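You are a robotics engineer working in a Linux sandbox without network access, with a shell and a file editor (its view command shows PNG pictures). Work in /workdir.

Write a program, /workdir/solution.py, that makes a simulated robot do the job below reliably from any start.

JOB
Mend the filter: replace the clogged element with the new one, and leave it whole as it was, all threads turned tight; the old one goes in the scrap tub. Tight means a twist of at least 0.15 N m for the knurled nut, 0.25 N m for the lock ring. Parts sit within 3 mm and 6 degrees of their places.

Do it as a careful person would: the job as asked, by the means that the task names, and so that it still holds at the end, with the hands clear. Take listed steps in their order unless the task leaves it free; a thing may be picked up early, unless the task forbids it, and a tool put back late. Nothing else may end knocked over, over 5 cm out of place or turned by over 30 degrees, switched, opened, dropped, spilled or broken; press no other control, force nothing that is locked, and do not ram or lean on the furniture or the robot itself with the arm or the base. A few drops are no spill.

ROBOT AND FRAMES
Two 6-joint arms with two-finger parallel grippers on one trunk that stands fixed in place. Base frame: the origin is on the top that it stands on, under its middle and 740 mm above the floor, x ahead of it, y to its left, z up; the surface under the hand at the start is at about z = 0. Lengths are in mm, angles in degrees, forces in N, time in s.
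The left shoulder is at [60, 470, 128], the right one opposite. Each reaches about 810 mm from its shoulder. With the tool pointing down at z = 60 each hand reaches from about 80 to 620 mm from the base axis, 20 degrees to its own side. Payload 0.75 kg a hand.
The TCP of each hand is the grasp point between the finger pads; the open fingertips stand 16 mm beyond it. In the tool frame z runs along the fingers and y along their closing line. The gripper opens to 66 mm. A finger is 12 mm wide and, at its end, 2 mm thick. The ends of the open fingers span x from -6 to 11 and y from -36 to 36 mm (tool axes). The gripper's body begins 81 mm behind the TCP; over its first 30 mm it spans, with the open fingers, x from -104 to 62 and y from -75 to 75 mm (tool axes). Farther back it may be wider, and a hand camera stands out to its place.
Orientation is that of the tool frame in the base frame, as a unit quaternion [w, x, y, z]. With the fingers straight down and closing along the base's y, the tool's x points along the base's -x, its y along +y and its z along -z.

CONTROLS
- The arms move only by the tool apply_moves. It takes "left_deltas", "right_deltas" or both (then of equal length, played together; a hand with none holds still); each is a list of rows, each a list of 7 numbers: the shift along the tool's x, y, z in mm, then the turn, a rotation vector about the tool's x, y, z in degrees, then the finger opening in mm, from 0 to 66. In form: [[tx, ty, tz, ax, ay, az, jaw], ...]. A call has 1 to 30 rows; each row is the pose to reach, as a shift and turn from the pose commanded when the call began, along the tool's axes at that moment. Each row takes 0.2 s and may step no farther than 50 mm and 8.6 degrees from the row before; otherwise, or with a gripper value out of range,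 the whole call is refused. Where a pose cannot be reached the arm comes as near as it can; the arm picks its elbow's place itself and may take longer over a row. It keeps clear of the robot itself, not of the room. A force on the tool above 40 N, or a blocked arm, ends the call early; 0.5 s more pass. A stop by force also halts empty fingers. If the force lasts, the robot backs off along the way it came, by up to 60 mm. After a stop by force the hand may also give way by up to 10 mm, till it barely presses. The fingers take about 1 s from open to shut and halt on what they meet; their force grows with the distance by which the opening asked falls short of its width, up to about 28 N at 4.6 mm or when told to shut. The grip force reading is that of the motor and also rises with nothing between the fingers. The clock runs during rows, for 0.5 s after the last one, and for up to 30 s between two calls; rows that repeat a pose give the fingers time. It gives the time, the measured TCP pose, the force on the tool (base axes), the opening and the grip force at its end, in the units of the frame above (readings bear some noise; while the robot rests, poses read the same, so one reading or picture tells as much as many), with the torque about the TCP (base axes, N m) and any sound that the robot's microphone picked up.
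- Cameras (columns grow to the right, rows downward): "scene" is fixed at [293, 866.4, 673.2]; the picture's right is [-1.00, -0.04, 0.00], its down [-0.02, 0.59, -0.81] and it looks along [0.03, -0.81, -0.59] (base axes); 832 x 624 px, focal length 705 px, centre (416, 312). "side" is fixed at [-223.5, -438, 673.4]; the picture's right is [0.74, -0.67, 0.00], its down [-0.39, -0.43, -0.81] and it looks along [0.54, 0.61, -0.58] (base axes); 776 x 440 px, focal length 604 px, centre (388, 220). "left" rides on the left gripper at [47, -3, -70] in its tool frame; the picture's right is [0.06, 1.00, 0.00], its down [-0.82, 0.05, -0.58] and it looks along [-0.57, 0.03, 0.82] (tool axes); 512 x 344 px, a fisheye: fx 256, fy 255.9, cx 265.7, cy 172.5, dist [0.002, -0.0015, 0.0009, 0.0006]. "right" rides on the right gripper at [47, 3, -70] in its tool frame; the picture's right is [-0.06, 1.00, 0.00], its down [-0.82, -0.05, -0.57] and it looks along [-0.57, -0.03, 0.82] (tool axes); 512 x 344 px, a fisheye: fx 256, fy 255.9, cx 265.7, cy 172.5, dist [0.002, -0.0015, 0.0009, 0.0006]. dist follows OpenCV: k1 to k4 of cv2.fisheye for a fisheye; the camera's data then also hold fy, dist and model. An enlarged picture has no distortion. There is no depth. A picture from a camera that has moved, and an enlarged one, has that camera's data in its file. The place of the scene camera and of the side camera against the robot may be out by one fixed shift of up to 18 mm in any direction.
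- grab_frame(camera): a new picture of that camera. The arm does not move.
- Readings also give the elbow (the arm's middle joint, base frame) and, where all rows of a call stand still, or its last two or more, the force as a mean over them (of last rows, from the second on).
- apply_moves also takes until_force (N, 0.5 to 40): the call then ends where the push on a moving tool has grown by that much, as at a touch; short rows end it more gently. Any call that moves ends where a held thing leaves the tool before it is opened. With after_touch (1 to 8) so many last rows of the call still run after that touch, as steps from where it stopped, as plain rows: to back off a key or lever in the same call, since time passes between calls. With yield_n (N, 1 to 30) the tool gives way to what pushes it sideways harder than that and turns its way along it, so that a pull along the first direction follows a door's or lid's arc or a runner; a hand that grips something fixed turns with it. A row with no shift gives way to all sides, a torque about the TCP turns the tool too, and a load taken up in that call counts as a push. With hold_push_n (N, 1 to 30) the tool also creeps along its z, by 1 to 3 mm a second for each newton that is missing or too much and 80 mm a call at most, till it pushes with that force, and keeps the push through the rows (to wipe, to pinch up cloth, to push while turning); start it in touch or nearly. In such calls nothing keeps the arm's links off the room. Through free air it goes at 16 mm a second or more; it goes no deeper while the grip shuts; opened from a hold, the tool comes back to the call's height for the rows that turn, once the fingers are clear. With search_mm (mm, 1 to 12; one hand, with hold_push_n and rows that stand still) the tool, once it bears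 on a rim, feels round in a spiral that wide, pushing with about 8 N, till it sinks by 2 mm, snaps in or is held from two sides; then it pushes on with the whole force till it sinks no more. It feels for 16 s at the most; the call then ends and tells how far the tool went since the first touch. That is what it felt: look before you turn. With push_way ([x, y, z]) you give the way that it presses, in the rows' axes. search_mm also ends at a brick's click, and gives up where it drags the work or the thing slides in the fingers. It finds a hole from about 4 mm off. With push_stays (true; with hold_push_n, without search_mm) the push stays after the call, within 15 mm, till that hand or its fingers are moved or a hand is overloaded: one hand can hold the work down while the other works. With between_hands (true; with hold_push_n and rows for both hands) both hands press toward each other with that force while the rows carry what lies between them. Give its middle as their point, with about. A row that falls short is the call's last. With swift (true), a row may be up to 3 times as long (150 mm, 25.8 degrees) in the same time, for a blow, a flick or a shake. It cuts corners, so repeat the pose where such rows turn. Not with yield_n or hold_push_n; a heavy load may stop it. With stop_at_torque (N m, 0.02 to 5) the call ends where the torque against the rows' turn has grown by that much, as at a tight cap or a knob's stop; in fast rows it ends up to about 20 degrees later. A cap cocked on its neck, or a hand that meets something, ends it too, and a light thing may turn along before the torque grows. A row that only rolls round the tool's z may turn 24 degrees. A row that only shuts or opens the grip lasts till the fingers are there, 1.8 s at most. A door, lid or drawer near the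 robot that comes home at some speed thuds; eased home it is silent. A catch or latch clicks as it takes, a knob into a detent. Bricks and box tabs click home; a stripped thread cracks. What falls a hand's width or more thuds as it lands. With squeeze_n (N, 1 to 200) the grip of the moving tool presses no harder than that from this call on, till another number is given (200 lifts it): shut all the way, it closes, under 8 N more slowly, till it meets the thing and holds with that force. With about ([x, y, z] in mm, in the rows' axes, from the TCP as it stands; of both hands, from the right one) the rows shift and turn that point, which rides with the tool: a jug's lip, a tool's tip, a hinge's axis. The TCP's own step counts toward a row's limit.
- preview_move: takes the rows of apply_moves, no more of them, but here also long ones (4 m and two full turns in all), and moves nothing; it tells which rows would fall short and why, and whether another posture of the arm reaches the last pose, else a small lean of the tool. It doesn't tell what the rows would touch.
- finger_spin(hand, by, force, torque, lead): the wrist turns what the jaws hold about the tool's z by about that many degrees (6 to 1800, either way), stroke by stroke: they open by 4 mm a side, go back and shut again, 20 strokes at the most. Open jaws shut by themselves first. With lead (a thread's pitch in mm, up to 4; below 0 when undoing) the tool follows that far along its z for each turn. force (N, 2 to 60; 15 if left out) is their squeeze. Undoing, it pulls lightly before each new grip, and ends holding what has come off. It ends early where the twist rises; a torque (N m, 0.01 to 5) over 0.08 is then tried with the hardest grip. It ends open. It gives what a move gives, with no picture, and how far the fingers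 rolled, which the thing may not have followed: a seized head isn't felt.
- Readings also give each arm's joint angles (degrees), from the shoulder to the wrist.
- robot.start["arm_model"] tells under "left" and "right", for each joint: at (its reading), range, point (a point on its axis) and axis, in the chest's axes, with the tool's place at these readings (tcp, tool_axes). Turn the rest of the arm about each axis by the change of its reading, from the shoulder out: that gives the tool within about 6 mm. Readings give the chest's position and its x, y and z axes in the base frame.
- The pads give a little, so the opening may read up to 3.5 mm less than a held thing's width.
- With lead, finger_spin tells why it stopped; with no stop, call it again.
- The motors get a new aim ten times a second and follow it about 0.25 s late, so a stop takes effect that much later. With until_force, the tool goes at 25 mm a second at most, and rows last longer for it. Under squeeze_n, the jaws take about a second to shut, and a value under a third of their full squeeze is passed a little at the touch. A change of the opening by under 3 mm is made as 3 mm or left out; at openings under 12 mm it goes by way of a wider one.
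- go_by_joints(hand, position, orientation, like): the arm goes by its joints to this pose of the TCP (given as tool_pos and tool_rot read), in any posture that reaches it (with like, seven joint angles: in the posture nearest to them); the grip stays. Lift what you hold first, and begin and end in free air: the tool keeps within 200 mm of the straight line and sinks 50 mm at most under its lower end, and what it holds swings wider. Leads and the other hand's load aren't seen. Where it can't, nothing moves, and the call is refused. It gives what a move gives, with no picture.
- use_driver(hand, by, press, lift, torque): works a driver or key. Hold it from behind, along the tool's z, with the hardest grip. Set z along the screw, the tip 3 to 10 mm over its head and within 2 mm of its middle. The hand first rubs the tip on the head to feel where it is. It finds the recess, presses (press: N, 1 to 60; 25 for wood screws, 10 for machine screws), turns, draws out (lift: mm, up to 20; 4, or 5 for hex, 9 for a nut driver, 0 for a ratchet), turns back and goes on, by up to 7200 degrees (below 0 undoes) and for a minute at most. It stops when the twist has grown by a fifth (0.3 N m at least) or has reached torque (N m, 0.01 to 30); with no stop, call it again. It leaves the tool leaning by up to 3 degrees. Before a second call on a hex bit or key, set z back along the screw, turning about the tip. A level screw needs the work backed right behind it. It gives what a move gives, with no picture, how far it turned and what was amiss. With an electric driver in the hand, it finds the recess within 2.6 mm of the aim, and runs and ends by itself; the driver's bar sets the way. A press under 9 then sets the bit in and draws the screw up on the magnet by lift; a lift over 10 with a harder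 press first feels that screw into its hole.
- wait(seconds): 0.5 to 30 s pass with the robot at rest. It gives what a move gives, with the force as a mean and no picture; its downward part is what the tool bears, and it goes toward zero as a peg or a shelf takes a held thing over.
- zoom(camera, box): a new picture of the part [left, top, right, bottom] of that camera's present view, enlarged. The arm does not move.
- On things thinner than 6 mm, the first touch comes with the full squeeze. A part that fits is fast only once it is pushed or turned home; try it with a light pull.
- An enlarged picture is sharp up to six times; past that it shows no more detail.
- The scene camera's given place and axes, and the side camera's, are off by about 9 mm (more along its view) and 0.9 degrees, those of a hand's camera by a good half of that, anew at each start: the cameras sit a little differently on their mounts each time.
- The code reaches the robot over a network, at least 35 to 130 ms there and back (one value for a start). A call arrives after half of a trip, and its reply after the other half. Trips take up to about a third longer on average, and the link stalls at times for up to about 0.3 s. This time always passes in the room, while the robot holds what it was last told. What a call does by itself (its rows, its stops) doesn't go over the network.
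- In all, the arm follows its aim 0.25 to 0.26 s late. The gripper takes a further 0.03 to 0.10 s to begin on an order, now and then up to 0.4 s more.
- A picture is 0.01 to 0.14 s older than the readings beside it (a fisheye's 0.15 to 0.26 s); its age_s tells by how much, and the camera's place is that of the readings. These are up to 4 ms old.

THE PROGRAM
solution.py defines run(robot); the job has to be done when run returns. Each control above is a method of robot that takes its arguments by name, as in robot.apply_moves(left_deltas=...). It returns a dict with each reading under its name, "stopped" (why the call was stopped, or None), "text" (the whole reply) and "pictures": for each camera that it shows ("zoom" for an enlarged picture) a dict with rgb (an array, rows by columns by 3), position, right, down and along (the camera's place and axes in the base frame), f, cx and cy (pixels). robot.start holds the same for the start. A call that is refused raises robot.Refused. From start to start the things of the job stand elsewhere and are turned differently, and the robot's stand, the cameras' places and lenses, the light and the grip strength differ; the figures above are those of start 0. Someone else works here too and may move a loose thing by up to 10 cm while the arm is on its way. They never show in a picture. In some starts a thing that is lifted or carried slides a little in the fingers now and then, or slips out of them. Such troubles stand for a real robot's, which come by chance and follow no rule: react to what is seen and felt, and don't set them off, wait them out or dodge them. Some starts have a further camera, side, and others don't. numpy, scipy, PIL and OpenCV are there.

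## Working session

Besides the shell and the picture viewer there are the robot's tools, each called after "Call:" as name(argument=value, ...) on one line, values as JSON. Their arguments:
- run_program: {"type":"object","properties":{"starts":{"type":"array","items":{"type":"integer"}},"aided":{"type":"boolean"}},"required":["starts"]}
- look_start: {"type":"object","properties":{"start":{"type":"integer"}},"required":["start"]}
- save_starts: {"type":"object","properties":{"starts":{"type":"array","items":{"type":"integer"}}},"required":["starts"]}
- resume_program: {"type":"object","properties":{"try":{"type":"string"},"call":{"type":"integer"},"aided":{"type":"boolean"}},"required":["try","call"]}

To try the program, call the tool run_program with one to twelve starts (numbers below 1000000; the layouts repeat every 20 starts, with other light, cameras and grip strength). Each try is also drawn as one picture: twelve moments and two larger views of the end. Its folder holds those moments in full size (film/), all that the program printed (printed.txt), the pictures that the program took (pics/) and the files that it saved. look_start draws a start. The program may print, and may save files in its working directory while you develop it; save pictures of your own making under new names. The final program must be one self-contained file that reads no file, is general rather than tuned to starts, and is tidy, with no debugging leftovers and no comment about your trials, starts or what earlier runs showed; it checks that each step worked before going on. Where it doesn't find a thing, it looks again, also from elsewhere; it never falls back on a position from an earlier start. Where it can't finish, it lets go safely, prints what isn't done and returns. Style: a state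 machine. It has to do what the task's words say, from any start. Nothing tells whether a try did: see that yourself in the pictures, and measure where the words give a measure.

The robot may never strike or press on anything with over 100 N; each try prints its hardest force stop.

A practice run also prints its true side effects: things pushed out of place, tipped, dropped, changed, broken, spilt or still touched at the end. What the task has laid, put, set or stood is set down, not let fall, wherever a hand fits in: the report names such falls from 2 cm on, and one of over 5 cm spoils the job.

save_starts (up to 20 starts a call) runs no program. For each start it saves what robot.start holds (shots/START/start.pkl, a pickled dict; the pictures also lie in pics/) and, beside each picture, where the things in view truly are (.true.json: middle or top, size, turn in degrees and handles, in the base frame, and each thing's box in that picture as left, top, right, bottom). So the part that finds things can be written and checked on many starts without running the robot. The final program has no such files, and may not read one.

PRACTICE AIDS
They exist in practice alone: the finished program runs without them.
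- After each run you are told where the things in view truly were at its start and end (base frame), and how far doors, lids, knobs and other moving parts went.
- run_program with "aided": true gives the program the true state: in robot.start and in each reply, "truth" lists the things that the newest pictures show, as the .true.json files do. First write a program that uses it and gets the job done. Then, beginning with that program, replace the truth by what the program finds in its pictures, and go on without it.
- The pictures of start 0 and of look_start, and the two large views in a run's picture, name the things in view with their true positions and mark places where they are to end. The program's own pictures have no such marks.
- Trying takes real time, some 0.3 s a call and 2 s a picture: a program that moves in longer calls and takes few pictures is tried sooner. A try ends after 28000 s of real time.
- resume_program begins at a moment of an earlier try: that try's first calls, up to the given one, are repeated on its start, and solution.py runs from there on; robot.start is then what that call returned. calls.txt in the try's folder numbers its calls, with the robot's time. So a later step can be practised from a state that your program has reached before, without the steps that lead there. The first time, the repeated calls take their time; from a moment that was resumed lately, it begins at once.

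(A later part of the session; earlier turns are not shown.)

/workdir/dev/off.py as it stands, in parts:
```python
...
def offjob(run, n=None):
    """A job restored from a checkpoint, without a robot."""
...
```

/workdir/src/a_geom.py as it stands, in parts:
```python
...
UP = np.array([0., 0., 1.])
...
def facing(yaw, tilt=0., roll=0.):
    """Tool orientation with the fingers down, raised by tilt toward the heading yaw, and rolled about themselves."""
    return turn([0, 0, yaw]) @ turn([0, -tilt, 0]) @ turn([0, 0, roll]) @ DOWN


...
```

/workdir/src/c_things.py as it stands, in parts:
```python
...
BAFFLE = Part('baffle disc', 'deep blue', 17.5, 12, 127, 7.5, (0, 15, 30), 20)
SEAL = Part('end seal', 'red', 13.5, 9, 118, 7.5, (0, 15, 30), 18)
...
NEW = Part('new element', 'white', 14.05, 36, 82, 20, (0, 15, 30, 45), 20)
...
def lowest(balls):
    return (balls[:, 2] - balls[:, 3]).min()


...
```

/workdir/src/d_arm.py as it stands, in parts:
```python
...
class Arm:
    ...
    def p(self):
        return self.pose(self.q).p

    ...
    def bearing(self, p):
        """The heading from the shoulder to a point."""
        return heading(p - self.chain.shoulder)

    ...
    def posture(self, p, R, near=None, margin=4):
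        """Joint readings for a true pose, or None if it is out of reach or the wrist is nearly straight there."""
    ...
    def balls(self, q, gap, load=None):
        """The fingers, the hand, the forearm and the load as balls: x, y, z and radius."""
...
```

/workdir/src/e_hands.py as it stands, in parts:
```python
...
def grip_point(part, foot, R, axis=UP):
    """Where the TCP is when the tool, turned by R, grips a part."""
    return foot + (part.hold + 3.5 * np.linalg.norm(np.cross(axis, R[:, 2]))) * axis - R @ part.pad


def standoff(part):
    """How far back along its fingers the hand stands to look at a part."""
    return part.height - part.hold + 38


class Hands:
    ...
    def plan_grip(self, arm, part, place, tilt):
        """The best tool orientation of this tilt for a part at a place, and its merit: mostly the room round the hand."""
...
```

Call:
run_program(starts=[9,29,30,31,32,34,37,38,39,40,41,43], aided=true)

```text
start 9: the program ran to its end; ended at 995 s after 578 calls; force stops 0; side effects: none; picture: runs/030_start9/film.png
truly, at the start (base frame, mm): swirl vane middle [270.0, 150.0, 76.0], turned -90.0 degrees; new element middle [263.0, 0.0, 18.0], turned 100.0 degrees; end seal middle [270.0, 150.0, 122.0], turned -90.0 degrees; baffle disc middle [270.0, 150.0, 133.0], turned -90.0 degrees; clear filter bowl middle [270.0, 150.0, 120.0], turned -90.0 degrees; knurled nut middle [270.0, 150.0, 145.0], turned -90.0 degrees; lock ring middle [270.0, 150.0, 64.0], turned -90.0 degrees; bowl guard middle [270.0, 150.0, 121.0], turned -90.0 degrees; clogged element middle [270.0, 150.0, 100.0], turned -90.0 degrees; scrap tub top [300.0, -180.0, 4.0], turned -90.0 degrees; scrap tub middle [300.0, -180.0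, 23.0], turned -90.0 degrees; leaflet middle [574.0, 88.0, 133.0], turned -80.0 degrees
truly, at the end (base frame, mm): swirl vane middle [270.0, 150.0, 76.0], turned -90.0 degrees; new element middle [270.0, 149.0, 100.0], turned 108.0 degrees; end seal middle [91.0, 128.0, 5.0], turned -102.0 degrees; baffle disc middle [47.0, 188.0, 6.0], turned -124.0 degrees; clear filter bowl middle [335.0, 461.0, 56.0], turned -36.0 degrees; knurled nut middle [120.0, 205.0, 7.0], turned -46.0 degrees; lock ring middle [335.0, 461.0, 10.0], turned -14.0 degrees; bowl guard middle [321.0, 610.0, 46.0], turned -6.0 degrees; clogged element middle [301.0, -179.0, 22.0], turned 161.0 degrees; scrap tub top [300.0, -180.0, 4.0], turned -90.0 degrees; scrap tub middle [300.0, -180.0, 23.0], turned -90.0 degrees; air hose parcel middle [620.0, -380.0, 45.0], turned -85.0 degrees
[932 s] Setback in put_on: no hand has room to grip the end seal
[943 s] Setback in put_on: no hand has room to grip the end seal
[954 s] Setback in put_on: no hand has room to grip the end seal
[965 s] Setback in put_on: no hand has room to grip the end seal
[976 s] Setback in put_on: no hand has room to grip the end seal
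Not done: the end seal on, the baffle disc on, the knurled nut on, the bowl on, the bowl guard on, the knurled nut tight, the lock ring tight, the guard snapped home

start 29: the program ran to its end; ended at 1107 s after 660 calls; force stops 0; side effects: none; picture: runs/030_start29/film.png
truly, at the start (base frame, mm): swirl vane middle [270.0, 150.0, 76.0], turned -90.0 degrees; new element middle [263.0, 0.0, 18.0], turned 100.0 degrees; end seal middle [270.0, 150.0, 122.0], turned -90.0 degrees; baffle disc middle [270.0, 150.0, 133.0], turned -90.0 degrees; clear filter bowl middle [270.0, 150.0, 120.0], turned -90.0 degrees; knurled nut middle [270.0, 150.0, 145.0], turned -90.0 degrees; lock ring middle [270.0, 150.0, 64.0], turned -90.0 degrees; bowl guard middle [270.0, 150.0, 121.0], turned -90.0 degrees; clogged element middle [270.0, 150.0, 100.0], turned -90.0 degrees; scrap tub top [300.0, -180.0, 4.0], turned -90.0 degrees; scrap tub middle [300.0, -180.0, 23.0], turned -90.0 degrees; leaflet middle [574.0, 88.0, 133.0], turned -80.0 degrees
truly, at the end (base frame, mm): swirl vane middle [270.0, 150.0, 76.0], turned -90.0 degrees; new element middle [270.0, 149.0, 100.0], turned 108.0 degrees; end seal middle [271.0, 150.0, 123.0], turned -100.0 degrees; baffle disc middle [5.0, 196.0, 6.0], turned -133.0 degrees; clear filter bowl middle [335.0, 462.0, 56.0], turned -34.0 degrees; knurled nut middle [78.0, 189.0, 7.0], turned -65.0 degrees; lock ring middle [334.0, 462.0, 10.0], turned -10.0 degrees; bowl guard middle [319.0, 613.0, 46.0], turned -6.0 degrees; clogged element middle [299.0, -180.0, 22.0], turned 179.0 degrees; scrap tub top [300.0, -180.0, 4.0], turned -90.0 degrees; scrap tub middle [300.0, -180.0, 23.0],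 turned -90.0 degrees; air hose parcel middle [620.0, -380.0, 45.0], turned -85.0 degrees
[1040 s] Setback in put_on: no hand has room to grip the baffle disc
[1051 s] Setback in put_on: no hand has room to grip the baffle disc
[1063 s] Setback in put_on: no hand has room to grip the baffle disc
[1074 s] Setback in put_on: no hand has room to grip the baffle disc
[1086 s] Setback in put_on: no hand has room to grip the baffle disc
Not done: the baffle disc on, the knurled nut on, the bowl on, the bowl guard on, the knurled nut tight, the lock ring tight, the guard snapped home

start 30: the program ran to its end; ended at 1636 s after 1004 calls; force stops 0; side effects: none; picture: runs/030_start30/film.png
truly, at the start (base frame, mm): swirl vane middle [320.0, 150.0, 76.0], turned -90.0 degrees; new element middle [282.0, -29.0, 18.0], turned -33.0 degrees; baffle disc middle [320.0, 150.0, 133.0], turned -90.0 degrees; clear filter bowl middle [320.0, 150.0, 120.0], turned -90.0 degrees; knurled nut middle [320.0, 150.0, 145.0], turned -90.0 degrees; lock ring middle [320.0, 150.0, 64.0], turned -90.0 degrees; bowl guard middle [320.0, 150.0, 121.0], turned -90.0 degrees; clogged element middle [320.0, 150.0, 100.0], turned -90.0 degrees; scrap tub top [350.0, -180.0, 4.0], turned -90.0 degrees; scrap tub middle [350.0, -180.0, 23.0], turned -90.0 degrees; leaflet middle [579.0, 191.0, 133.0], turned -76.0 degrees
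truly, at the end (base frame, mm): swirl vane middle [320.0, 150.0, 76.0], turned -90.0 degrees; new element middle [320.0, 150.0, 100.0], turned -18.0 degrees; end seal middle [320.0, 149.0, 122.0], turned -89.0 degrees; baffle disc middle [320.0, 149.0, 133.0], turned -90.0 degrees; clear filter bowl middle [320.0, 150.0, 120.0], turned -87.0 degrees; knurled nut middle [320.0, 150.0, 145.0], turned 103.0 degrees; lock ring middle [320.0, 150.0, 64.0], turned -26.0 degrees; bowl guard middle [320.0, 150.0, 121.0], turned -88.0 degrees; clogged element middle [350.0, -178.0, 22.0], turned -136.0 degrees; scrap tub top [350.0, -180.0, 4.0], turned -90.0 degrees; scrap tub middle [350.0, -180.0, 23.0], turned -90.0 degrees; leaflet middle [579.0, 191.0, 133.0], turned -76.0 degrees
[1248 s] Setback in put_on: stopped in row 8 (left hand): the held thing left the tool; the commanded pose is now the measured one
The filter is mended.

start 31: the program ran to its end; ended at 1569 s after 928 calls; force stops 0; side effects: none; picture: runs/030_start31/film.png
truly, at the start (base frame, mm): swirl vane middle [320.0, 150.0, 76.0], turned -90.0 degrees; new element middle [265.0, 27.0, 18.0], turned 149.0 degrees; baffle disc middle [320.0, 150.0, 133.0], turned -90.0 degrees; clear filter bowl middle [320.0, 150.0, 120.0], turned -90.0 degrees; knurled nut middle [320.0, 150.0, 145.0], turned -90.0 degrees; lock ring middle [320.0, 150.0, 64.0], turned -90.0 degrees; bowl guard middle [320.0, 150.0, 121.0], turned -90.0 degrees; clogged element middle [320.0, 150.0, 100.0], turned -90.0 degrees; scrap tub top [350.0, -180.0, 4.0], turned -90.0 degrees; scrap tub middle [350.0, -180.0, 23.0], turned -90.0 degrees; leaflet middle [546.0, 264.0, 133.0], turned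 -85.0 degrees
truly, at the end (base frame, mm): swirl vane middle [320.0, 150.0, 76.0], turned -90.0 degrees; new element middle [320.0, 149.0, 100.0], turned 162.0 degrees; end seal middle [320.0, 149.0, 122.0], turned -89.0 degrees; baffle disc middle [320.0, 150.0, 133.0], turned -75.0 degrees; clear filter bowl middle [320.0, 149.0, 120.0], turned -86.0 degrees; knurled nut middle [320.0, 150.0, 145.0], turned 118.0 degrees; lock ring middle [320.0, 150.0, 64.0], turned -14.0 degrees; bowl guard middle [320.0, 150.0, 121.0], turned -89.0 degrees; clogged element middle [350.0, -178.0, 22.0], turned -141.0 degrees; scrap tub top [350.0, -180.0, 4.0], turned -90.0 degrees; leaflet middle [546.0, 264.0, 133.0], turned -85.0 degrees; scrap tub middle [350.0, -180.0, 23.0], turned -90.0 degrees
The filter is mended.

start 32: the program ran to its end; ended at 1504 s after 875 calls; force stops 0; side effects: none; picture: runs/030_start32/film.png
truly, at the start (base frame, mm): swirl vane middle [270.0, 100.0, 76.0], turned -90.0 degrees; new element middle [370.0, 173.0, 18.0], turned 83.0 degrees; end seal middle [270.0, 100.0, 122.0], turned -90.0 degrees; baffle disc middle [270.0, 100.0, 133.0], turned -90.0 degrees; clear filter bowl middle [270.0, 100.0, 120.0], turned -90.0 degrees; knurled nut middle [270.0, 100.0, 145.0], turned -90.0 degrees; lock ring middle [270.0, 100.0, 64.0], turned -90.0 degrees; bowl guard middle [270.0, 100.0, 121.0], turned -90.0 degrees; clogged element middle [270.0, 100.0, 100.0], turned -90.0 degrees; scrap tub top [201.0, -57.0, 4.0], turned 154.0 degrees; scrap tub middle [201.0, -57.0, 23.0], turned 154.0 degrees; leaflet middle [566.0, 185.0, 133.0], turned -75.0 degrees
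truly, at the end (base frame, mm): swirl vane middle [270.0, 100.0, 76.0], turned -90.0 degrees; new element middle [270.0, 99.0, 100.0], turned 82.0 degrees; end seal middle [270.0, 100.0, 122.0], turned -83.0 degrees; baffle disc middle [270.0, 100.0, 133.0], turned -85.0 degrees; clear filter bowl middle [270.0, 100.0, 120.0], turned -91.0 degrees; knurled nut middle [270.0, 100.0, 145.0], turned 106.0 degrees; lock ring middle [270.0, 100.0, 64.0], turned -47.0 degrees; bowl guard middle [270.0, 100.0, 121.0], turned -92.0 degrees; clogged element middle [199.0, -58.0, 22.0], turned -104.0 degrees; scrap tub top [201.0, -57.0, 4.0], turned 154.0 degrees; leaflet middle [566.0, 185.0, 133.0], turned -75.0 degrees; air hose parcel middle [620.0, -430.0, 45.0], turned -85.0 degrees
The filter is mended.

start 34: the program ran to its end; ended at 1586 s after 922 calls; force stops 0; side effects: none; picture: runs/030_start34/film.png
truly, at the start (base frame, mm): swirl vane middle [270.0, 100.0, 76.0], turned -90.0 degrees; new element middle [329.0, -30.0, 18.0], turned 122.0 degrees; clear filter bowl middle [270.0, 100.0, 120.0], turned -90.0 degrees; knurled nut middle [270.0, 100.0, 145.0], turned -90.0 degrees; lock ring middle [270.0, 100.0, 64.0], turned -90.0 degrees; bowl guard middle [270.0, 100.0, 121.0], turned -90.0 degrees; clogged element middle [270.0, 100.0, 100.0], turned -90.0 degrees; scrap tub top [183.0, -118.0, 4.0], turned 142.0 degrees; scrap tub middle [183.0, -118.0, 23.0], turned 142.0 degrees; leaflet middle [597.0, 28.0, 133.0], turned -110.0 degrees
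truly, at the end (base frame, mm): swirl vane middle [270.0, 100.0, 76.0], turned -90.0 degrees; new element middle [270.0, 99.0, 100.0], turned 123.0 degrees; end seal middle [270.0, 99.0, 122.0], turned -84.0 degrees; baffle disc middle [270.0, 99.0, 133.0], turned -86.0 degrees; clear filter bowl middle [270.0, 100.0, 120.0], turned -92.0 degrees; knurled nut middle [270.0, 100.0, 145.0], turned 94.0 degrees; lock ring middle [270.0, 100.0, 64.0], turned -36.0 degrees; bowl guard middle [270.0, 100.0, 121.0], turned -92.0 degrees; clogged element middle [183.0, -119.0, 22.0], turned -103.0 degrees; scrap tub top [183.0, -118.0, 4.0], turned 142.0 degrees; air hose parcel middle [620.0, -430.0, 45.0], turned -85.0 degrees; scrap tub middle [183.0, -118.0, 23.0], turned 142.0 degrees
The filter is mended.

start 37: the program ran to its end; ended at 1561 s after 896 calls; force stops 0; side effects: none; picture: runs/030_start37/film.png
truly, at the start (base frame, mm): swirl vane middle [320.0, 150.0, 76.0], turned -90.0 degrees; new element middle [431.0, 98.0, 18.0], turned 100.0 degrees; end seal middle [320.0, 150.0, 122.0], turned -90.0 degrees; baffle disc middle [320.0, 150.0, 133.0], turned -90.0 degrees; clear filter bowl middle [320.0, 150.0, 120.0], turned -90.0 degrees; knurled nut middle [320.0, 150.0, 145.0], turned -90.0 degrees; lock ring middle [320.0, 150.0, 64.0], turned -90.0 degrees; bowl guard middle [320.0, 150.0, 121.0], turned -90.0 degrees; clogged element middle [320.0, 150.0, 100.0], turned -90.0 degrees; scrap tub top [350.0, -180.0, 4.0], turned -90.0 degrees; scrap tub middle [350.0, -180.0, 23.0], turned -90.0 degrees
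truly, at the end (base frame, mm): swirl vane middle [320.0, 150.0, 76.0], turned -90.0 degrees; new element middle [320.0, 150.0, 100.0], turned 95.0 degrees; end seal middle [320.0, 150.0, 122.0], turned -89.0 degrees; baffle disc middle [320.0, 150.0, 133.0], turned -90.0 degrees; clear filter bowl middle [320.0, 150.0, 120.0], turned -86.0 degrees; knurled nut middle [320.0, 150.0, 145.0], turned 109.0 degrees; lock ring middle [320.0, 150.0, 64.0], turned -24.0 degrees; bowl guard middle [320.0, 150.0, 121.0], turned -87.0 degrees; clogged element middle [353.0, -179.0, 22.0], turned -141.0 degrees; scrap tub top [350.0, -180.0, 4.0], turned -90.0 degrees; scrap tub middle [350.0, -180.0, 23.0], turned -90.0 degrees; leaflet middle [643.0, 261.0, 133.0], turned -81.0 degrees
The filter is mended.

start 38: the program ran to its end; ended at 926 s after 560 calls; force stops 0; side effects: none; picture: runs/030_start38/film.png
truly, at the start (base frame, mm): swirl vane middle [270.0, 100.0, 76.0], turned -90.0 degrees; new element middle [130.0, 49.0, 18.0], turned -108.0 degrees; end seal middle [270.0, 100.0, 122.0], turned -90.0 degrees; baffle disc middle [270.0, 100.0, 133.0], turned -90.0 degrees; clear filter bowl middle [270.0, 100.0, 120.0], turned -90.0 degrees; knurled nut middle [270.0, 100.0, 145.0], turned -90.0 degrees; lock ring middle [270.0, 100.0, 64.0], turned -90.0 degrees; bowl guard middle [270.0, 100.0, 121.0], turned -90.0 degrees; clogged element middle [270.0, 100.0, 100.0], turned -90.0 degrees; scrap tub top [317.0, -119.0, 4.0], turned 74.0 degrees; scrap tub middle [317.0, -119.0, 23.0], turned 74.0 degrees; leaflet middle [613.0, 43.0, 133.0], turned -86.0 degrees
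truly, at the end (base frame, mm): swirl vane middle [270.0, 100.0, 76.0], turned -90.0 degrees; new element middle [130.0, 49.0, 18.0], turned -108.0 degrees; end seal middle [15.0, 181.0, 5.0], turned -125.0 degrees; baffle disc middle [166.0, 198.0, 6.0], turned -66.0 degrees; clear filter bowl middle [345.0, 458.0, 56.0], turned -33.0 degrees; knurled nut middle [90.0, 183.0, 7.0], turned -43.0 degrees; lock ring middle [344.0, 458.0, 10.0], turned 51.0 degrees; bowl guard middle [325.0, 608.0, 46.0], turned -3.0 degrees; clogged element middle [318.0, -118.0, 22.0], turned -172.0 degrees; scrap tub top [317.0, -119.0, 4.0], turned 74.0 degrees; scrap tub middle [317.0, -119.0, 23.0], turned 74.0 degrees; air hose parcel middle [620.0, -430.0, 45.0], turned -85.0 degrees
[866 s] Setback in put_on: no hand has room to grip the new element
[877 s] Setback in put_on: no hand has room to grip the new element
[887 s] Setback in put_on: no hand has room to grip the new element
[898 s] Setback in put_on: no hand has room to grip the new element
[909 s] Setback in put_on: no hand has room to grip the new element
Not done: the new element on, the end seal on, the baffle disc on, the knurled nut on, the bowl on, the bowl guard on, the knurled nut tight, the lock ring tight, the guard snapped home

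start 39: the program ran to its end; ended at 523 s after 297 calls; force stops 1, the hardest at 40 N; side effects: none; picture: runs/030_start39/film.png
truly, at the start (base frame, mm): swirl vane middle [320.0, 50.0, 76.0], turned -90.0 degrees; new element middle [424.0, -18.0, 18.0], turned -178.0 degrees; clear filter bowl middle [320.0, 50.0, 120.0], turned -90.0 degrees; knurled nut middle [320.0, 50.0, 145.0], turned -90.0 degrees; lock ring middle [320.0, 50.0, 64.0], turned -90.0 degrees; bowl guard middle [320.0, 50.0, 121.0], turned -90.0 degrees; clogged element middle [320.0, 50.0, 100.0], turned -90.0 degrees; scrap tub top [216.0, -83.0, 4.0], turned -179.0 degrees; scrap tub middle [216.0, -83.0, 23.0], turned -179.0 degrees; leaflet middle [624.0, 33.0, 133.0], turned -98.0 degrees
truly, at the end (base frame, mm): swirl vane middle [320.0, 50.0, 76.0], turned -90.0 degrees; new element middle [424.0, -18.0, 18.0], turned -178.0 degrees; end seal middle [320.0, 50.0, 122.0], turned -90.0 degrees; baffle disc middle [320.0, 50.0, 133.0], turned -90.0 degrees; clear filter bowl middle [321.0, 49.0, 120.0], turned -90.0 degrees; knurled nut middle [320.0, 50.0, 145.0], turned -90.0 degrees; lock ring middle [320.0, 50.0, 71.0], turned -2.0 degrees; bowl guard middle [329.0, 597.0, 46.0], turned -8.0 degrees; clogged element middle [320.0, 50.0, 100.0], turned -90.0 degrees; scrap tub top [216.0, -83.0, 4.0], turned -179.0 degrees; scrap tub middle [216.0, -83.0, 23.0], turned -179.0 degrees; leaflet middle [624.0, 33.0, 133.0], turned -98.0 degrees
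[460 s] Setback in undo_ring: stopped in row 4 (left hand): the force on the tool passed its limit at 40 N (the readings are from after the stop); the commanded pose is now the measured one
[474 s] Setback in undo_ring: the left arm finds no way
[486 s] Setback in undo_ring: the left arm finds no way
[496 s] Setback in undo_ring: the left arm finds no way
[508 s] Setback in undo_ring: the left arm finds no way
[523 s] Not done: the clogged element into the scrap tub, the new element on, the bowl guard on, the guard snapped home

start 40: the program ran to its end; ended at 1666 s after 942 calls; force stops 0; side effects: none; picture: runs/030_start40/film.png
truly, at the start (base frame, mm): swirl vane middle [320.0, 150.0, 76.0], turned -90.0 degrees; new element middle [428.0, -16.0, 18.0], turned 24.0 degrees; end seal middle [320.0, 150.0, 122.0], turned -90.0 degrees; baffle disc middle [320.0, 150.0, 133.0], turned -90.0 degrees; clear filter bowl middle [320.0, 150.0, 120.0], turned -90.0 degrees; knurled nut middle [320.0, 150.0, 145.0], turned -90.0 degrees; lock ring middle [320.0, 150.0, 64.0], turned -90.0 degrees; bowl guard middle [320.0, 150.0, 121.0], turned -90.0 degrees; clogged element middle [320.0, 150.0, 100.0], turned -90.0 degrees; scrap tub top [350.0, -180.0, 4.0], turned -90.0 degrees; scrap tub middle [350.0, -180.0, 23.0], turned -90.0 degrees; leaflet middle [584.0, 282.0, 133.0], turned -106.0 degrees
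truly, at the end (base frame, mm): swirl vane middle [320.0, 150.0, 76.0], turned -90.0 degrees; new element middle [320.0, 150.0, 100.0], turned 19.0 degrees; end seal middle [320.0, 149.0, 122.0], turned -89.0 degrees; baffle disc middle [320.0, 149.0, 133.0], turned -90.0 degrees; clear filter bowl middle [321.0, 150.0, 120.0], turned -88.0 degrees; knurled nut middle [320.0, 150.0, 145.0], turned 98.0 degrees; lock ring middle [320.0, 150.0, 64.0], turned -31.0 degrees; bowl guard middle [320.0, 150.0, 121.0], turned -89.0 degrees; clogged element middle [350.0, -179.0, 22.0], turned -137.0 degrees; scrap tub top [350.0, -180.0, 4.0], turned -90.0 degrees; scrap tub middle [350.0, -180.0, 23.0], turned -90.0 degrees; leaflet middle [584.0, 282.0, 133.0], turned -106.0 degrees
[1052 s] Setback in put_on: stopped in row 5 (left hand): the held thing left the tool; the commanded pose is now the measured one
The filter is mended.

start 41: the program ran to its end; ended at 1532 s after 953 calls; force stops 0; side effects: none; picture: runs/030_start41/film.png
truly, at the start (base frame, mm): swirl vane middle [320.0, 150.0, 76.0], turned -90.0 degrees; new element middle [502.0, 22.0, 18.0], turned -47.0 degrees; end seal middle [320.0, 150.0, 122.0], turned -90.0 degrees; baffle disc middle [320.0, 150.0, 133.0], turned -90.0 degrees; clear filter bowl middle [320.0, 150.0, 120.0], turned -90.0 degrees; knurled nut middle [320.0, 150.0, 145.0], turned -90.0 degrees; lock ring middle [320.0, 150.0, 64.0], turned -90.0 degrees; bowl guard middle [320.0, 150.0, 121.0], turned -90.0 degrees; clogged element middle [320.0, 150.0, 100.0], turned -90.0 degrees; scrap tub top [263.0, -40.0, 4.0], turned -78.0 degrees; scrap tub middle [263.0, -40.0, 23.0], turned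 -78.0 degrees; leaflet middle [648.0, 140.0, 133.0], turned -90.0 degrees
truly, at the end (base frame, mm): swirl vane middle [320.0, 150.0, 76.0], turned -90.0 degrees; new element middle [320.0, 149.0, 100.0], turned -54.0 degrees; end seal middle [320.0, 150.0, 122.0], turned -89.0 degrees; baffle disc middle [320.0, 150.0, 133.0], turned -90.0 degrees; clear filter bowl middle [320.0, 150.0, 120.0], turned -82.0 degrees; knurled nut middle [320.0, 150.0, 145.0], turned 128.0 degrees; lock ring middle [320.0, 150.0, 64.0], turned -20.0 degrees; bowl guard middle [320.0, 150.0, 121.0], turned -89.0 degrees; clogged element middle [263.0, -41.0, 22.0], turned -107.0 degrees; scrap tub top [263.0, -40.0, 4.0], turned -78.0 degrees
The filter is mended.

start 43: the program ran to its end; ended at 1548 s after 889 calls; force stops 0; side effects: none; picture: runs/030_start43/film.png
truly, at the start (base frame, mm): swirl vane middle [270.0, 100.0, 76.0], turned -90.0 degrees; new element middle [158.0, 20.0, 18.0], turned 154.0 degrees; baffle disc middle [270.0, 100.0, 133.0], turned -90.0 degrees; clear filter bowl middle [270.0, 100.0, 120.0], turned -90.0 degrees; knurled nut middle [270.0, 100.0, 145.0], turned -90.0 degrees; lock ring middle [270.0, 100.0, 64.0], turned -90.0 degrees; bowl guard middle [270.0, 100.0, 121.0], turned -90.0 degrees; clogged element middle [270.0, 100.0, 100.0], turned -90.0 degrees; scrap tub top [290.0, -96.0, 4.0], turned -95.0 degrees; leaflet middle [561.0, 122.0, 133.0], turned -70.0 degrees; scrap tub middle [290.0, -96.0, 23.0], turned -95.0 degrees; air hose parcel middle [620.0, -430.0, 45.0], turned -85.0 degrees
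truly, at the end (base frame, mm): swirl vane middle [270.0, 100.0, 76.0], turned -90.0 degrees; new element middle [270.0, 100.0, 100.0], turned 172.0 degrees; end seal middle [270.0, 99.0, 122.0], turned -83.0 degrees; baffle disc middle [270.0, 100.0, 133.0], turned -89.0 degrees; clear filter bowl middle [270.0, 100.0, 120.0], turned -91.0 degrees; knurled nut middle [270.0, 100.0, 145.0], turned 91.0 degrees; lock ring middle [270.0, 100.0, 64.0], turned -23.0 degrees; bowl guard middle [270.0, 100.0, 121.0], turned -94.0 degrees; clogged element middle [292.0, -99.0, 22.0], turned -75.0 degrees; scrap tub top [290.0, -96.0, 4.0], turned -95.0 degrees; air hose parcel middle [620.0, -430.0, 45.0], turned -85.0 degrees; scrap tub middle [290.0, -96.0, 23.0], turned -95.0 degrees; leaflet middle [561.0, 122.0, 133.0], turned -70.0 degrees
The filter is mended.
```

```bash
cd /workdir; grep -n "plan\|STATE\|REVIEW\|SEEK\|CHECKPOINT" runs/030_start9/log.txt | sed -n '28,90p' | cut -c1-220
```

```text
119:  761   plan left clogged element [(array([ 311., -185.]), np.True_)] -inf None
124:  784 CHECKPOINT scrap call 427 []
126:  784 STATE scrap
127:  784   plan right clogged element [(array([195.,  15.]), np.True_)] 17.5 0
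128:  784   plan right clogged element [(array([180., -15.]), np.True_)] 20.0 0
129:  784   plan right clogged element [(array([165.,  15.]), np.True_)] 19.2 0
130:  784   plan right clogged element [(array([195.,   0.]), np.True_)] 17.5 0
131:  784   plan right clogged element [(array([180., -45.]), np.True_)] 20.0 0
132:  784   plan right clogged element [(array([150., -15.]), np.True_)] 20.0 0
133:  784   plan right clogged element [(array([150.,  30.]), np.True_)] 19.2 0
134:  784   plan right clogged element [(array([180., -60.]), np.True_)] 20.0 0
141:  803 CHECKPOINT scrap call 441 []
143:  803 STATE scrap
144:  803   plan left clogged element [(array([193.,  14.]), np.True_), (array([ 311., -185.]), np.True_)] -0.8 45
145:  803   plan right clogged element [(array([193.,  14.]), np.True_), (array([ 311., -185.]), np.True_)] 18.0 0
147:  819 CHECKPOINT scrap call 447 []
149:  819 STATE scrap
150:  819   plan left clogged element [(array([212.,  22.]), np.True_), (array([ 311., -185.]), np.True_)] -0.8 45
151:  819   plan right clogged element [(array([212.,  22.]), np.True_), (array([ 311., -185.]), np.True_)] 16.5 0
156:  844 CHECKPOINT scrap call 464 []
158:  844 STATE scrap
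165:  874 CHECKPOINT put_on call 484 []
167:  874 STATE put_on
168:  874   plan left new element [(array([258., -14.]), np.True_)] 20.0 0
173:  899 CHECKPOINT put_on call 499 []
175:  899 STATE put_on
183:  928 CHECKPOINT put_on call 516 ['new element']
185:  928 STATE put_on
186:  928   plan left end seal [(array([ 89., 119.]), np.True_)] -inf None
187:  928   plan left end seal [(array([ 89., 119.]), np.True_), (array([ 90., 120.]), np.True_)] -inf None
188:  928   plan right end seal [(array([ 89., 119.]), np.True_), (array([210.,   0.]), np.True_)] -inf None
218:  932 STATE recover
219:  938 CHECKPOINT put_aside call 526 ['new element']
221:  938 STATE put_aside
222:  939 CHECKPOINT put_on call 527 ['new element']
224:  939 STATE put_on
225:  939   plan left end seal [(array([ 89., 119.]), np.True_)] -inf None
226:  939   plan left end seal [(array([ 89., 119.]), np.True_), (array([ 90., 120.]), np.True_)] -inf None
227:  939   plan right end seal [(array([ 89., 119.]), np.True_), (array([210.,   0.]), np.True_)] -inf None
257:  943 STATE recover
258:  949 CHECKPOINT put_aside call 537 ['new element']
260:  949 STATE put_aside
261:  950 CHECKPOINT put_on call 538 ['new element']
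263:  950 STATE put_on
264:  950   plan left end seal [(array([ 89., 119.]), np.True_)] -inf None
265:  950   plan left end seal [(array([ 89., 119.]), np.True_), (array([ 90., 120.]), np.True_)] -inf None
266:  950   plan right end seal [(array([ 89., 119.]), np.True_), (array([210.,   0.]), np.True_)] -inf None
296:  954 STATE recover
297:  960 CHECKPOINT put_aside call 548 ['new element']
299:  960 STATE put_aside
300:  961 CHECKPOINT put_on call 549 ['new element']
302:  961 STATE put_on
303:  961   plan left end seal [(array([ 89., 119.]), np.True_)] -inf None
304:  961   plan left end seal [(array([ 89., 119.]), np.True_), (array([ 90., 120.]), np.True_)] -inf None
305:  961   plan right end seal [(array([ 89., 119.]), np.True_), (array([210.,   0.]), np.True_)] -inf None
335:  965 STATE recover
336:  971 CHECKPOINT put_aside call 559 ['new element']
338:  971 STATE put_aside
339:  972 CHECKPOINT put_on call 560 ['new element']
341:  972 STATE put_on
342:  972   plan left end seal [(array([ 89., 119.]), np.True_)] -inf None
343:  972   plan left end seal [(array([ 89., 119.]), np.True_), (array([ 90., 120.]), np.True_)] -inf None
344:  972   plan right end seal [(array([ 89., 119.]), np.True_), (array([210.,   0.]), np.True_)] -inf None
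```

```bash
cd /workdir && grep -n "" runs/030_start39/log.txt | sed -n '/STATE undo_ring/,$p' | cut -c1-240 | head -90
```

```text
43:  259 STATE undo_ring
44:  457   gives_way True
45:  458    NOTE 226 stopped in row 4 (left hand): the force on the tool passed its limit at 40 N (the readings are from after the stop); the commanded pose is now the measured one
46:  458 Traceback (most recent call last):
47:  File "solution.py", line 1917, in g
48:    try: return f(job)
49:                ~^^^^^
50:  File "solution.py", line 1529, in undo_ring
51:    self.left.move(*self.ring_pose(far), step=4)
52:    ~~~~~~~~~~~~~~^^^^^^^^^^^^^^^^^^^^^^^^^^^^^^
53:  File "solution.py", line 857, in move
54:    self.follow(None if end is None else self.line(self.aim, end, step), **options)
55:    ~~~~~~~~~~~^^^^^^^^^^^^^^^^^^^^^^^^^^^^^^^^^^^^^^^^^^^^^^^^^^^^^^^^^^^^^^^^^^^^
56:  File "solution.py", line 852, in follow
57:    self.play(led + [led[-1], self.aim], **options)
58:    ~~~~~~~~~^^^^^^^^^^^^^^^^^^^^^^^^^^^^^^^^^^^^^^
59:  File "solution.py", line 841, in play
60:    raise Setback(stopped or f'the {self.side} arm fell short')
61:<run_path>.Setback: stopped in row 4 (left hand): the force on the tool passed its limit at 40 N (the readings are from after the stop); the commanded pose is now the measured one
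62:
63:  458   left         p=[328.48  51.91  78.02] dp=[0. 0. 0.] dR=[0. 0. 0.] q6=125.6 F=[ 3.1 -9.4  2.7] M=[0.27 0.19 0.  ] gap=57.2 
64:  459   right        p=[ 292.85 -406.96  310.75] dp=[-0.38  0.58  1.68] dR=[-0.02 -0.05  0.18] q6=-2.5 F=[ 0.1  0.6 -0.5] M=[ 0.06 -0.05  0.03] gap=66.0 
65:  460 swirl vane[truth [320.0, 50.0] z70.0 yaw -90.0 tilt 0 age 0]
66: new element[truth [424.0, -18.0] z0.0 yaw -178.0 tilt 0 age 0]
67: clear filter bowl[truth [321.0, 49.0] z64.0 yaw -90.0 tilt 0 age 0]
68: knurled nut[truth [320.0, 50.0] z139.0 yaw -90.0 tilt 0 age 0]
69: lock ring[truth [320.0, 50.0] z61.0 yaw -3.0 tilt 0 age 0]
70: bowl guard[truth [329.0, 597.0] z0.0 yaw -8.0 tilt 0 age 0]
71: clogged element[truth [320.0, 50.0] z82.0 yaw -90.0 tilt 0 age 0]
72: scrap tub[truth [216.0, -83.0] z0.0 yaw -179.0 tilt 0 age 0]
73: leaflet[truth [624.0, 33.0] z0.0 yaw -98.0 tilt 0 age 0]
74: baffle disc[truth [320.0, 50.0] z127.0 yaw -90.0 tilt 0 age 0]
75: end seal[truth [320.0, 50.0] z118.0 yaw -90.0 tilt 0 age 0]
76: air hose parcel[truth [670.0, -480.0] z0.0 yaw -85.0 tilt 0 age 319]
77:
78:  460 STATE recover
79:  470 CHECKPOINT put_aside call 238 ['bowl']
80:  470     scrap tub [224.04 -87.64] new element [435.98 -12.69] bowl guard [332.43 602.2 ]
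81:  470 STATE put_aside
82:  471 CHECKPOINT undo_ring call 239 ['bowl']
83:  471     scrap tub [224.04 -87.64] new element [435.98 -12.69] bowl guard [332.43 602.2 ]
84:  471 STATE undo_ring
85:  472 Traceback (most recent call last):
86:  File "solution.py", line 1917, in g
87:    try: return f(job)
88:                ~^^^^^
89:  File "solution.py", line 1522, in undo_ring
90:    self.come_to_ring()
91:    ~~~~~~~~~~~~~~~~~^^
92:  File "solution.py", line 1489, in come_to_ring
93:    arm.travel(*self.ring_pose(RING.swings[0], 70, 32))
94:    ~~~~~~~~~~^^^^^^^^^^^^^^^^^^^^^^^^^^^^^^^^^^^^^^^^^
95:  File "solution.py", line 862, in travel
96:    self.follow(None if end is None else self.route(end))
97:    ~~~~~~~~~~~^^^^^^^^^^^^^^^^^^^^^^^^^^^^^^^^^^^^^^^^^^
98:  File "solution.py", line 846, in follow
99:    raise Setback(f'the {self.side} arm finds no way')
100:<run_path>.Setback: the left arm finds no way
101:
102:  472   left         p=[307.78  22.61 117.26] dp=[-0.76 -0.4   3.65] dR=[-0.43 -0.33 -0.15] q6=118.5 F=[-2.4  7.4 -1.1] M=[-0.05 -0.07  0.  ] gap=66.0 
103:  473   right        p=[ 293.26 -406.34  310.95] dp=[0.03 1.19 1.88] dR=[-0.14  0.04  0.18] q6=-2.3 F=[-0.4  0.9 -0.1] M=[ 0.01  0.04 -0.02] gap=66.0 
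104:  474 swirl vane[truth [320.0, 50.0] z70.0 yaw -90.0 tilt 0 age 0]
105: new element[truth [424.0, -18.0] z0.0 yaw -178.0 tilt 0 age 0]
106: clear filter bowl[truth [321.0, 49.0] z64.0 yaw -90.0 tilt 0 age 0]
107: knurled nut[truth [320.0, 50.0] z139.0 yaw -90.0 tilt 0 age 0]
108: lock ring[truth [320.0, 50.0] z61.0 yaw -2.0 tilt 0 age 0]
109: bowl guard[truth [329.0, 597.0] z0.0 yaw -8.0 tilt 0 age 0]
110: clogged element[truth [320.0, 50.0] z82.0 yaw -90.0 tilt 0 age 0]
111: scrap tub[truth [216.0, -83.0] z0.0 yaw -179.0 tilt 0 age 0]
112: leaflet[truth [624.0, 33.0] z0.0 yaw -98.0 tilt 0 age 0]
113: baffle disc[truth [320.0, 50.0] z127.0 yaw -90.0 tilt 0 age 0]
114: end seal[truth [320.0, 50.0] z118.0 yaw -90.0 tilt 0 age 0]
115: air hose parcel[truth [670.0, -480.0] z0.0 yaw -85.0 tilt 0 age 333]
116:
117:  474 STATE recover
118:  480 CHECKPOINT put_aside call 250 ['bowl']
119:  480     scrap tub [224.04 -87.64] new element [435.98 -12.69] bowl guard [332.43 602.2 ]
120:  480 STATE put_aside
121:  482 CHECKPOINT undo_ring call 251 ['bowl']
122:  482     scrap tub [224.04 -87.64] new element [435.98 -12.69] bowl guard [332.43 602.2 ]
123:  482 STATE undo_ring
124:  483 Traceback (most recent call last):
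125:  File "solution.py", line 1917, in g
126:    try: return f(job)
127:                ~^^^^^
128:  File "solution.py", line 1522, in undo_ring
129:    self.come_to_ring()
130:    ~~~~~~~~~~~~~~~~~^^
131:  File "solution.py", line 1489, in come_to_ring
132:    arm.travel(*self.ring_pose(RING.swings[0], 70, 32))
```

```bash
cd /workdir && cat > /tmp/a1.py <<'EOF'
exec(open('/workdir/dev/off.py').read())
for run,part in (('030_start9',SEAL),('030_start29',BAFFLE),('030_start38',NEW)):
    job=offjob(run); print(run, job.centre, {t.name:p.p for t,p in job.bench.places.items()})
    place=job.bench.places[part]; arm=job.left; print(place)
    for tilt in part.tilts:
        R=facing(arm.bearing(place.p),tilt); p=grip_point(part,place.p,R,place.R[:,2])
        ps=[arm.posture(p+s,R,margin=6) for s in (0,-standoff(part)*R[:,2],60*UP)]
        print(tilt,[q is not None for q in ps], ps[0] is not None and lowest(arm.balls(ps[0],part.width+16)), job.plan_grip(arm,part,place,tilt)[0], job.plan_grip(job.right,part,place,tilt)[0])
EOF
python3 /tmp/a1.py; diff <(grep -n "" bak/src_029/e_hands.py | sed -n '/def plan_grip/,/def orientation/p' | cut -d: -f2-) <(sed -n '/def plan_grip/,/def orientation/p' src/e_hands.py); grep -n "locate\|plan left" runs/030_start9/log.txt | head -40 | cut -c1-230
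```

```text
030_start9 [268.46 136.81   0.  ] {'bowl guard': array([335.45, 601.82,   3.13]), 'bowl': array([345.38, 449.59,   2.46]), 'knurled nut': array([119.76, 195.94,   0.67]), 'baffle disc': array([ 44.62, 180.07,  -1.25]), 'end seal': array([ 88.53, 119.36,  -2.07]), 'scrap tub': array([ 311.61, -183.97,   -0.  ])}
Pose(p=array([ 88.53, 119.36,  -2.07]), R=array([[ 1., -0., -0.],
       [ 0.,  1.,  0.],
       [ 0., -0.,  1.]]))
0 [True, True, True] -0.5655397803817372 -inf -inf
15 [True, True, True] -1.0067936307526857 -inf -inf
30 [False, False, False] False -inf -inf
030_start29 [265.13 135.03   0.  ] {'bowl guard': array([334.68, 602.22,   3.33]), 'bowl': array([344.88, 447.98,   2.31]), 'knurled nut': array([ 73.53, 181.13,   0.33]), 'scrap tub': array([ 310.73, -182.79,   -0.  ]), 'baffle disc': array([ -0.54, 194.5 ,  -2.09])}
Pose(p=array([ -0.54, 194.5 ,  -2.09]), R=array([[ 1.,  0., -0.],
       [-0.,  1.,  0.],
       [ 0., -0.,  1.]]))
0 [True, True, True] -0.5842292440737147 -inf -inf
15 [True, True, True] -1.028554500908104 -inf -inf
30 [False, False, True] False -inf -inf
030_start38 [268.82  94.14   0.  ] {'new element': array([115.66,  24.58,  13.88]), 'bowl guard': array([331.63, 602.41,   1.43]), 'bowl': array([348.78, 451.77,   0.16]), 'knurled nut': array([ 89.72, 178.68,   0.6 ]), 'baffle disc': array([166.81, 192.85,  -0.06]), 'end seal': array([ 14.01, 178.  ,   0.44]), 'scrap tub': array([ 320.13, -116.37,   -0.  ])}
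Pose(p=array([115.66,  24.58,  13.88]), R=array([[ 0.  , -0.92,  0.39],
       [ 0.  ,  0.39,  0.92],
       [-1.  ,  0.  ,  0.  ]]))
0 [True, True, True] 7.881582183670584 -inf -inf
15 [True, True, True] 6.533054771958405 -inf -inf
30 [False, False, True] False -inf -inf
45 [False, False, False] False -7.431872733413897 -inf
1c1
<     def plan_grip(self, arm, part, foot, tilt):
---
>     def plan_grip(self, arm, part, place, tilt):
2a3,7
>         if stands(place):
>             swings = (0, 15, -15, 30, -30, 50, -50, 70, -70, 90, -90, 120, -120, 145, -145)
>             choices = [(0.05 * abs(swing), facing(arm.bearing(place.p) + swing, tilt)) for swing in swings]
>         else:
>             choices = [(0, place.R @ facing(0 if tilt > 0 else 180, tilt))]
4,5c9,10
<         for swing in (0, 15, -15, 30, -30, 50, -50, 70, -70, 90, -90, 120, -120):
<             if best[0] >= 20 - 0.05 * abs(swing):
---
>         for cost, R in choices:
>             if best[0] >= 20 - cost:
7,8c12
<             R = facing(arm.bearing(foot) + swing, tilt)
<             p = grip_point(part, foot, R)
---
>             p = grip_point(part, place.p, R, place.R[:, 2])
11,12c15,18
<                 room = min(20, *(clearance(arm.balls(q, part.width + 16), columns) for q in postures))
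<                 best = max(best, (room - 0.05 * abs(swing), R), key=lambda entry: entry[0])
---
>                 shapes = [arm.balls(q, part.width + 16) for q in postures]
>                 if lowest(shapes[0]) > 0:
>                     room = min(20, *(clearance(balls, columns) for balls in shapes))
>                     best = max(best, (room - cost, R), key=lambda entry: entry[0])
15c21
<     def orientation(self, arm, part, foot, tilt):
---
>     def orientation(self, arm, part, place, tilt):
14:  156   locate scrap tub v22 p=[ 287.49 -195.4    -0.  ] n=41 share=0.51 miss=1.07 x=[-0.32 -1.99 -0.    0.    0.    5.34] [truth [300.0, -180.0] z0.0 yaw -90.0 tilt 0 age 0]
16:  168   locate scrap tub v24 p=[ 287.63 -186.61   -0.  ] n=75 share=0.94 miss=0.48 x=[ 0.22  1.87 -0.   -0.    0.   -0.67] [truth [300.0, -180.0] z0.0 yaw -90.0 tilt 0 age 0]
18:  176   locate scrap tub v26 p=[ 308.45 -190.     -0.  ] n=67 share=0.84 miss=0.26 x=[ 0.2   2.51 -0.   -0.    0.   -0.19] [truth [300.0, -180.0] z0.0 yaw -90.0 tilt 0 age 0]
20:  180   locate scrap tub v28 p=[ 310.57 -186.32   -0.  ] n=66 share=0.82 miss=0.17 x=[ 1.27  4.62 -0.   -0.    0.   -0.34] [truth [300.0, -180.0] z0.0 yaw -90.0 tilt 0 age 0]
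40:  250   locate bowl guard v34 p=[335.45 601.82   3.13] n=45 share=0.50 miss=0.79 x=[-1.5   2.13  3.13 -0.    0.   -0.  ] [truth [321.0, 610.0] z0.0 yaw -6.0 tilt 0 age 0]
59:  513   locate bowl v38 p=[345.38 449.59   2.46] n=122 share=0.76 miss=0.71 x=[ 1.97 -1.31  2.46  0.    0.    0.  ] [truth [335.0, 461.0] z0.0 yaw -36.0 tilt 0 age 0]
82:  666   locate knurled nut v42 p=[119.76 195.94   0.67] n=81 share=0.96 miss=0.66 x=[-0.32  0.49  0.67 -0.   -0.   -0.  ] [truth [120.0, 205.0] z0.0 yaw -46.0 tilt 0 age 0]
99:  714   locate baffle disc v47 p=[ 44.62 180.07  -1.25] n=82 share=1.00 miss=0.11 x=[ 0.05  3.15 -1.25  0.   -0.    0.  ] [truth [47.0, 188.0] z0.0 yaw -124.0 tilt 0 age 0]
115:  760   locate end seal v52 p=[ 88.53 119.36  -2.07] n=80 share=1.00 miss=0.12 x=[-0.29  1.49 -2.07 -0.   -0.    0.  ] [truth [91.0, 128.0] z0.0 yaw -102.0 tilt 0 age 0]
119:  761   plan left clogged element [(array([ 311., -185.]), np.True_)] -inf None
140:  802   locate clogged element v56 p=[193.38  14.32  -2.53] n=102 share=0.96 miss=0.24 x=[ 1.12 -3.56 -2.53 -0.    0.   -0.  ] [truth [197.0, 24.0] z0.0 yaw -103.0 tilt 0 age 0]
144:  803   plan left clogged element [(array([193.,  14.]), np.True_), (array([ 311., -185.]), np.True_)] -0.8 45
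146:  818   locate clogged element v57 p=[212.4   21.99   0.91] n=106 share=1.00 miss=0.39 x=[ 9.02 11.43  3.44 -0.   -0.    0.  ] [truth [197.0, 24.0] z0.0 yaw -103.0 tilt 0 age 0]
150:  819   plan left clogged element [(array([212.,  22.]), np.True_), (array([ 311., -185.]), np.True_)] -0.8 45
152:  827   locate clogged element v58 p=[211.83  21.76   1.63] n=101 share=0.95 miss=0.22 x=[-3.23  2.42  0.72  0.   -0.    0.  ] [truth [197.0, 24.0] z0.0 yaw -103.0 tilt 0 age 0]
159:  851   locate scrap tub v60 p=[ 312.11 -183.96   -0.  ] n=45 share=0.56 miss=0.20 x=[ 2.08  7.64  0.   -0.   -0.   -0.17] [truth [300.0, -180.0] z0.0 yaw -90.0 tilt 0 age 0]
164:  871   locate scrap tub v63 p=[ 311.61 -183.97   -0.  ] n=62 share=0.78 miss=0.06 x=[-1.21  7.04  0.   -0.    0.   -0.08] [truth [300.0, -180.0] z0.0 yaw -90.0 tilt 0 age 0]
168:  874   plan left new element [(array([258., -14.]), np.True_)] 20.0 0
169:  886   locate new element v65 p=[258.27 -11.39  -3.22] n=106 share=1.00 miss=0.35 x=[ 1.38 -3.5  -3.04 -0.   -0.   -0.  ] [truth [263.0, 0.0] z0.0 yaw 100.0 tilt 0 age 0]
186:  928   plan left end seal [(array([ 89., 119.]), np.True_)] -inf None
187:  928   plan left end seal [(array([ 89., 119.]), np.True_), (array([ 90., 120.]), np.True_)] -inf None
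225:  939   plan left end seal [(array([ 89., 119.]), np.True_)] -inf None
226:  939   plan left end seal [(array([ 89., 119.]), np.True_), (array([ 90., 120.]), np.True_)] -inf None
264:  950   plan left end seal [(array([ 89., 119.]), np.True_)] -inf None
265:  950   plan left end seal [(array([ 89., 119.]), np.True_), (array([ 90., 120.]), np.True_)] -inf None
303:  961   plan left end seal [(array([ 89., 119.]), np.True_)] -inf None
304:  961   plan left end seal [(array([ 89., 119.]), np.True_), (array([ 90., 120.]), np.True_)] -inf None
342:  972   plan left end seal [(array([ 89., 119.]), np.True_)] -inf None
343:  972   plan left end seal [(array([ 89., 119.]), np.True_), (array([ 90., 120.]), np.True_)] -inf None
```

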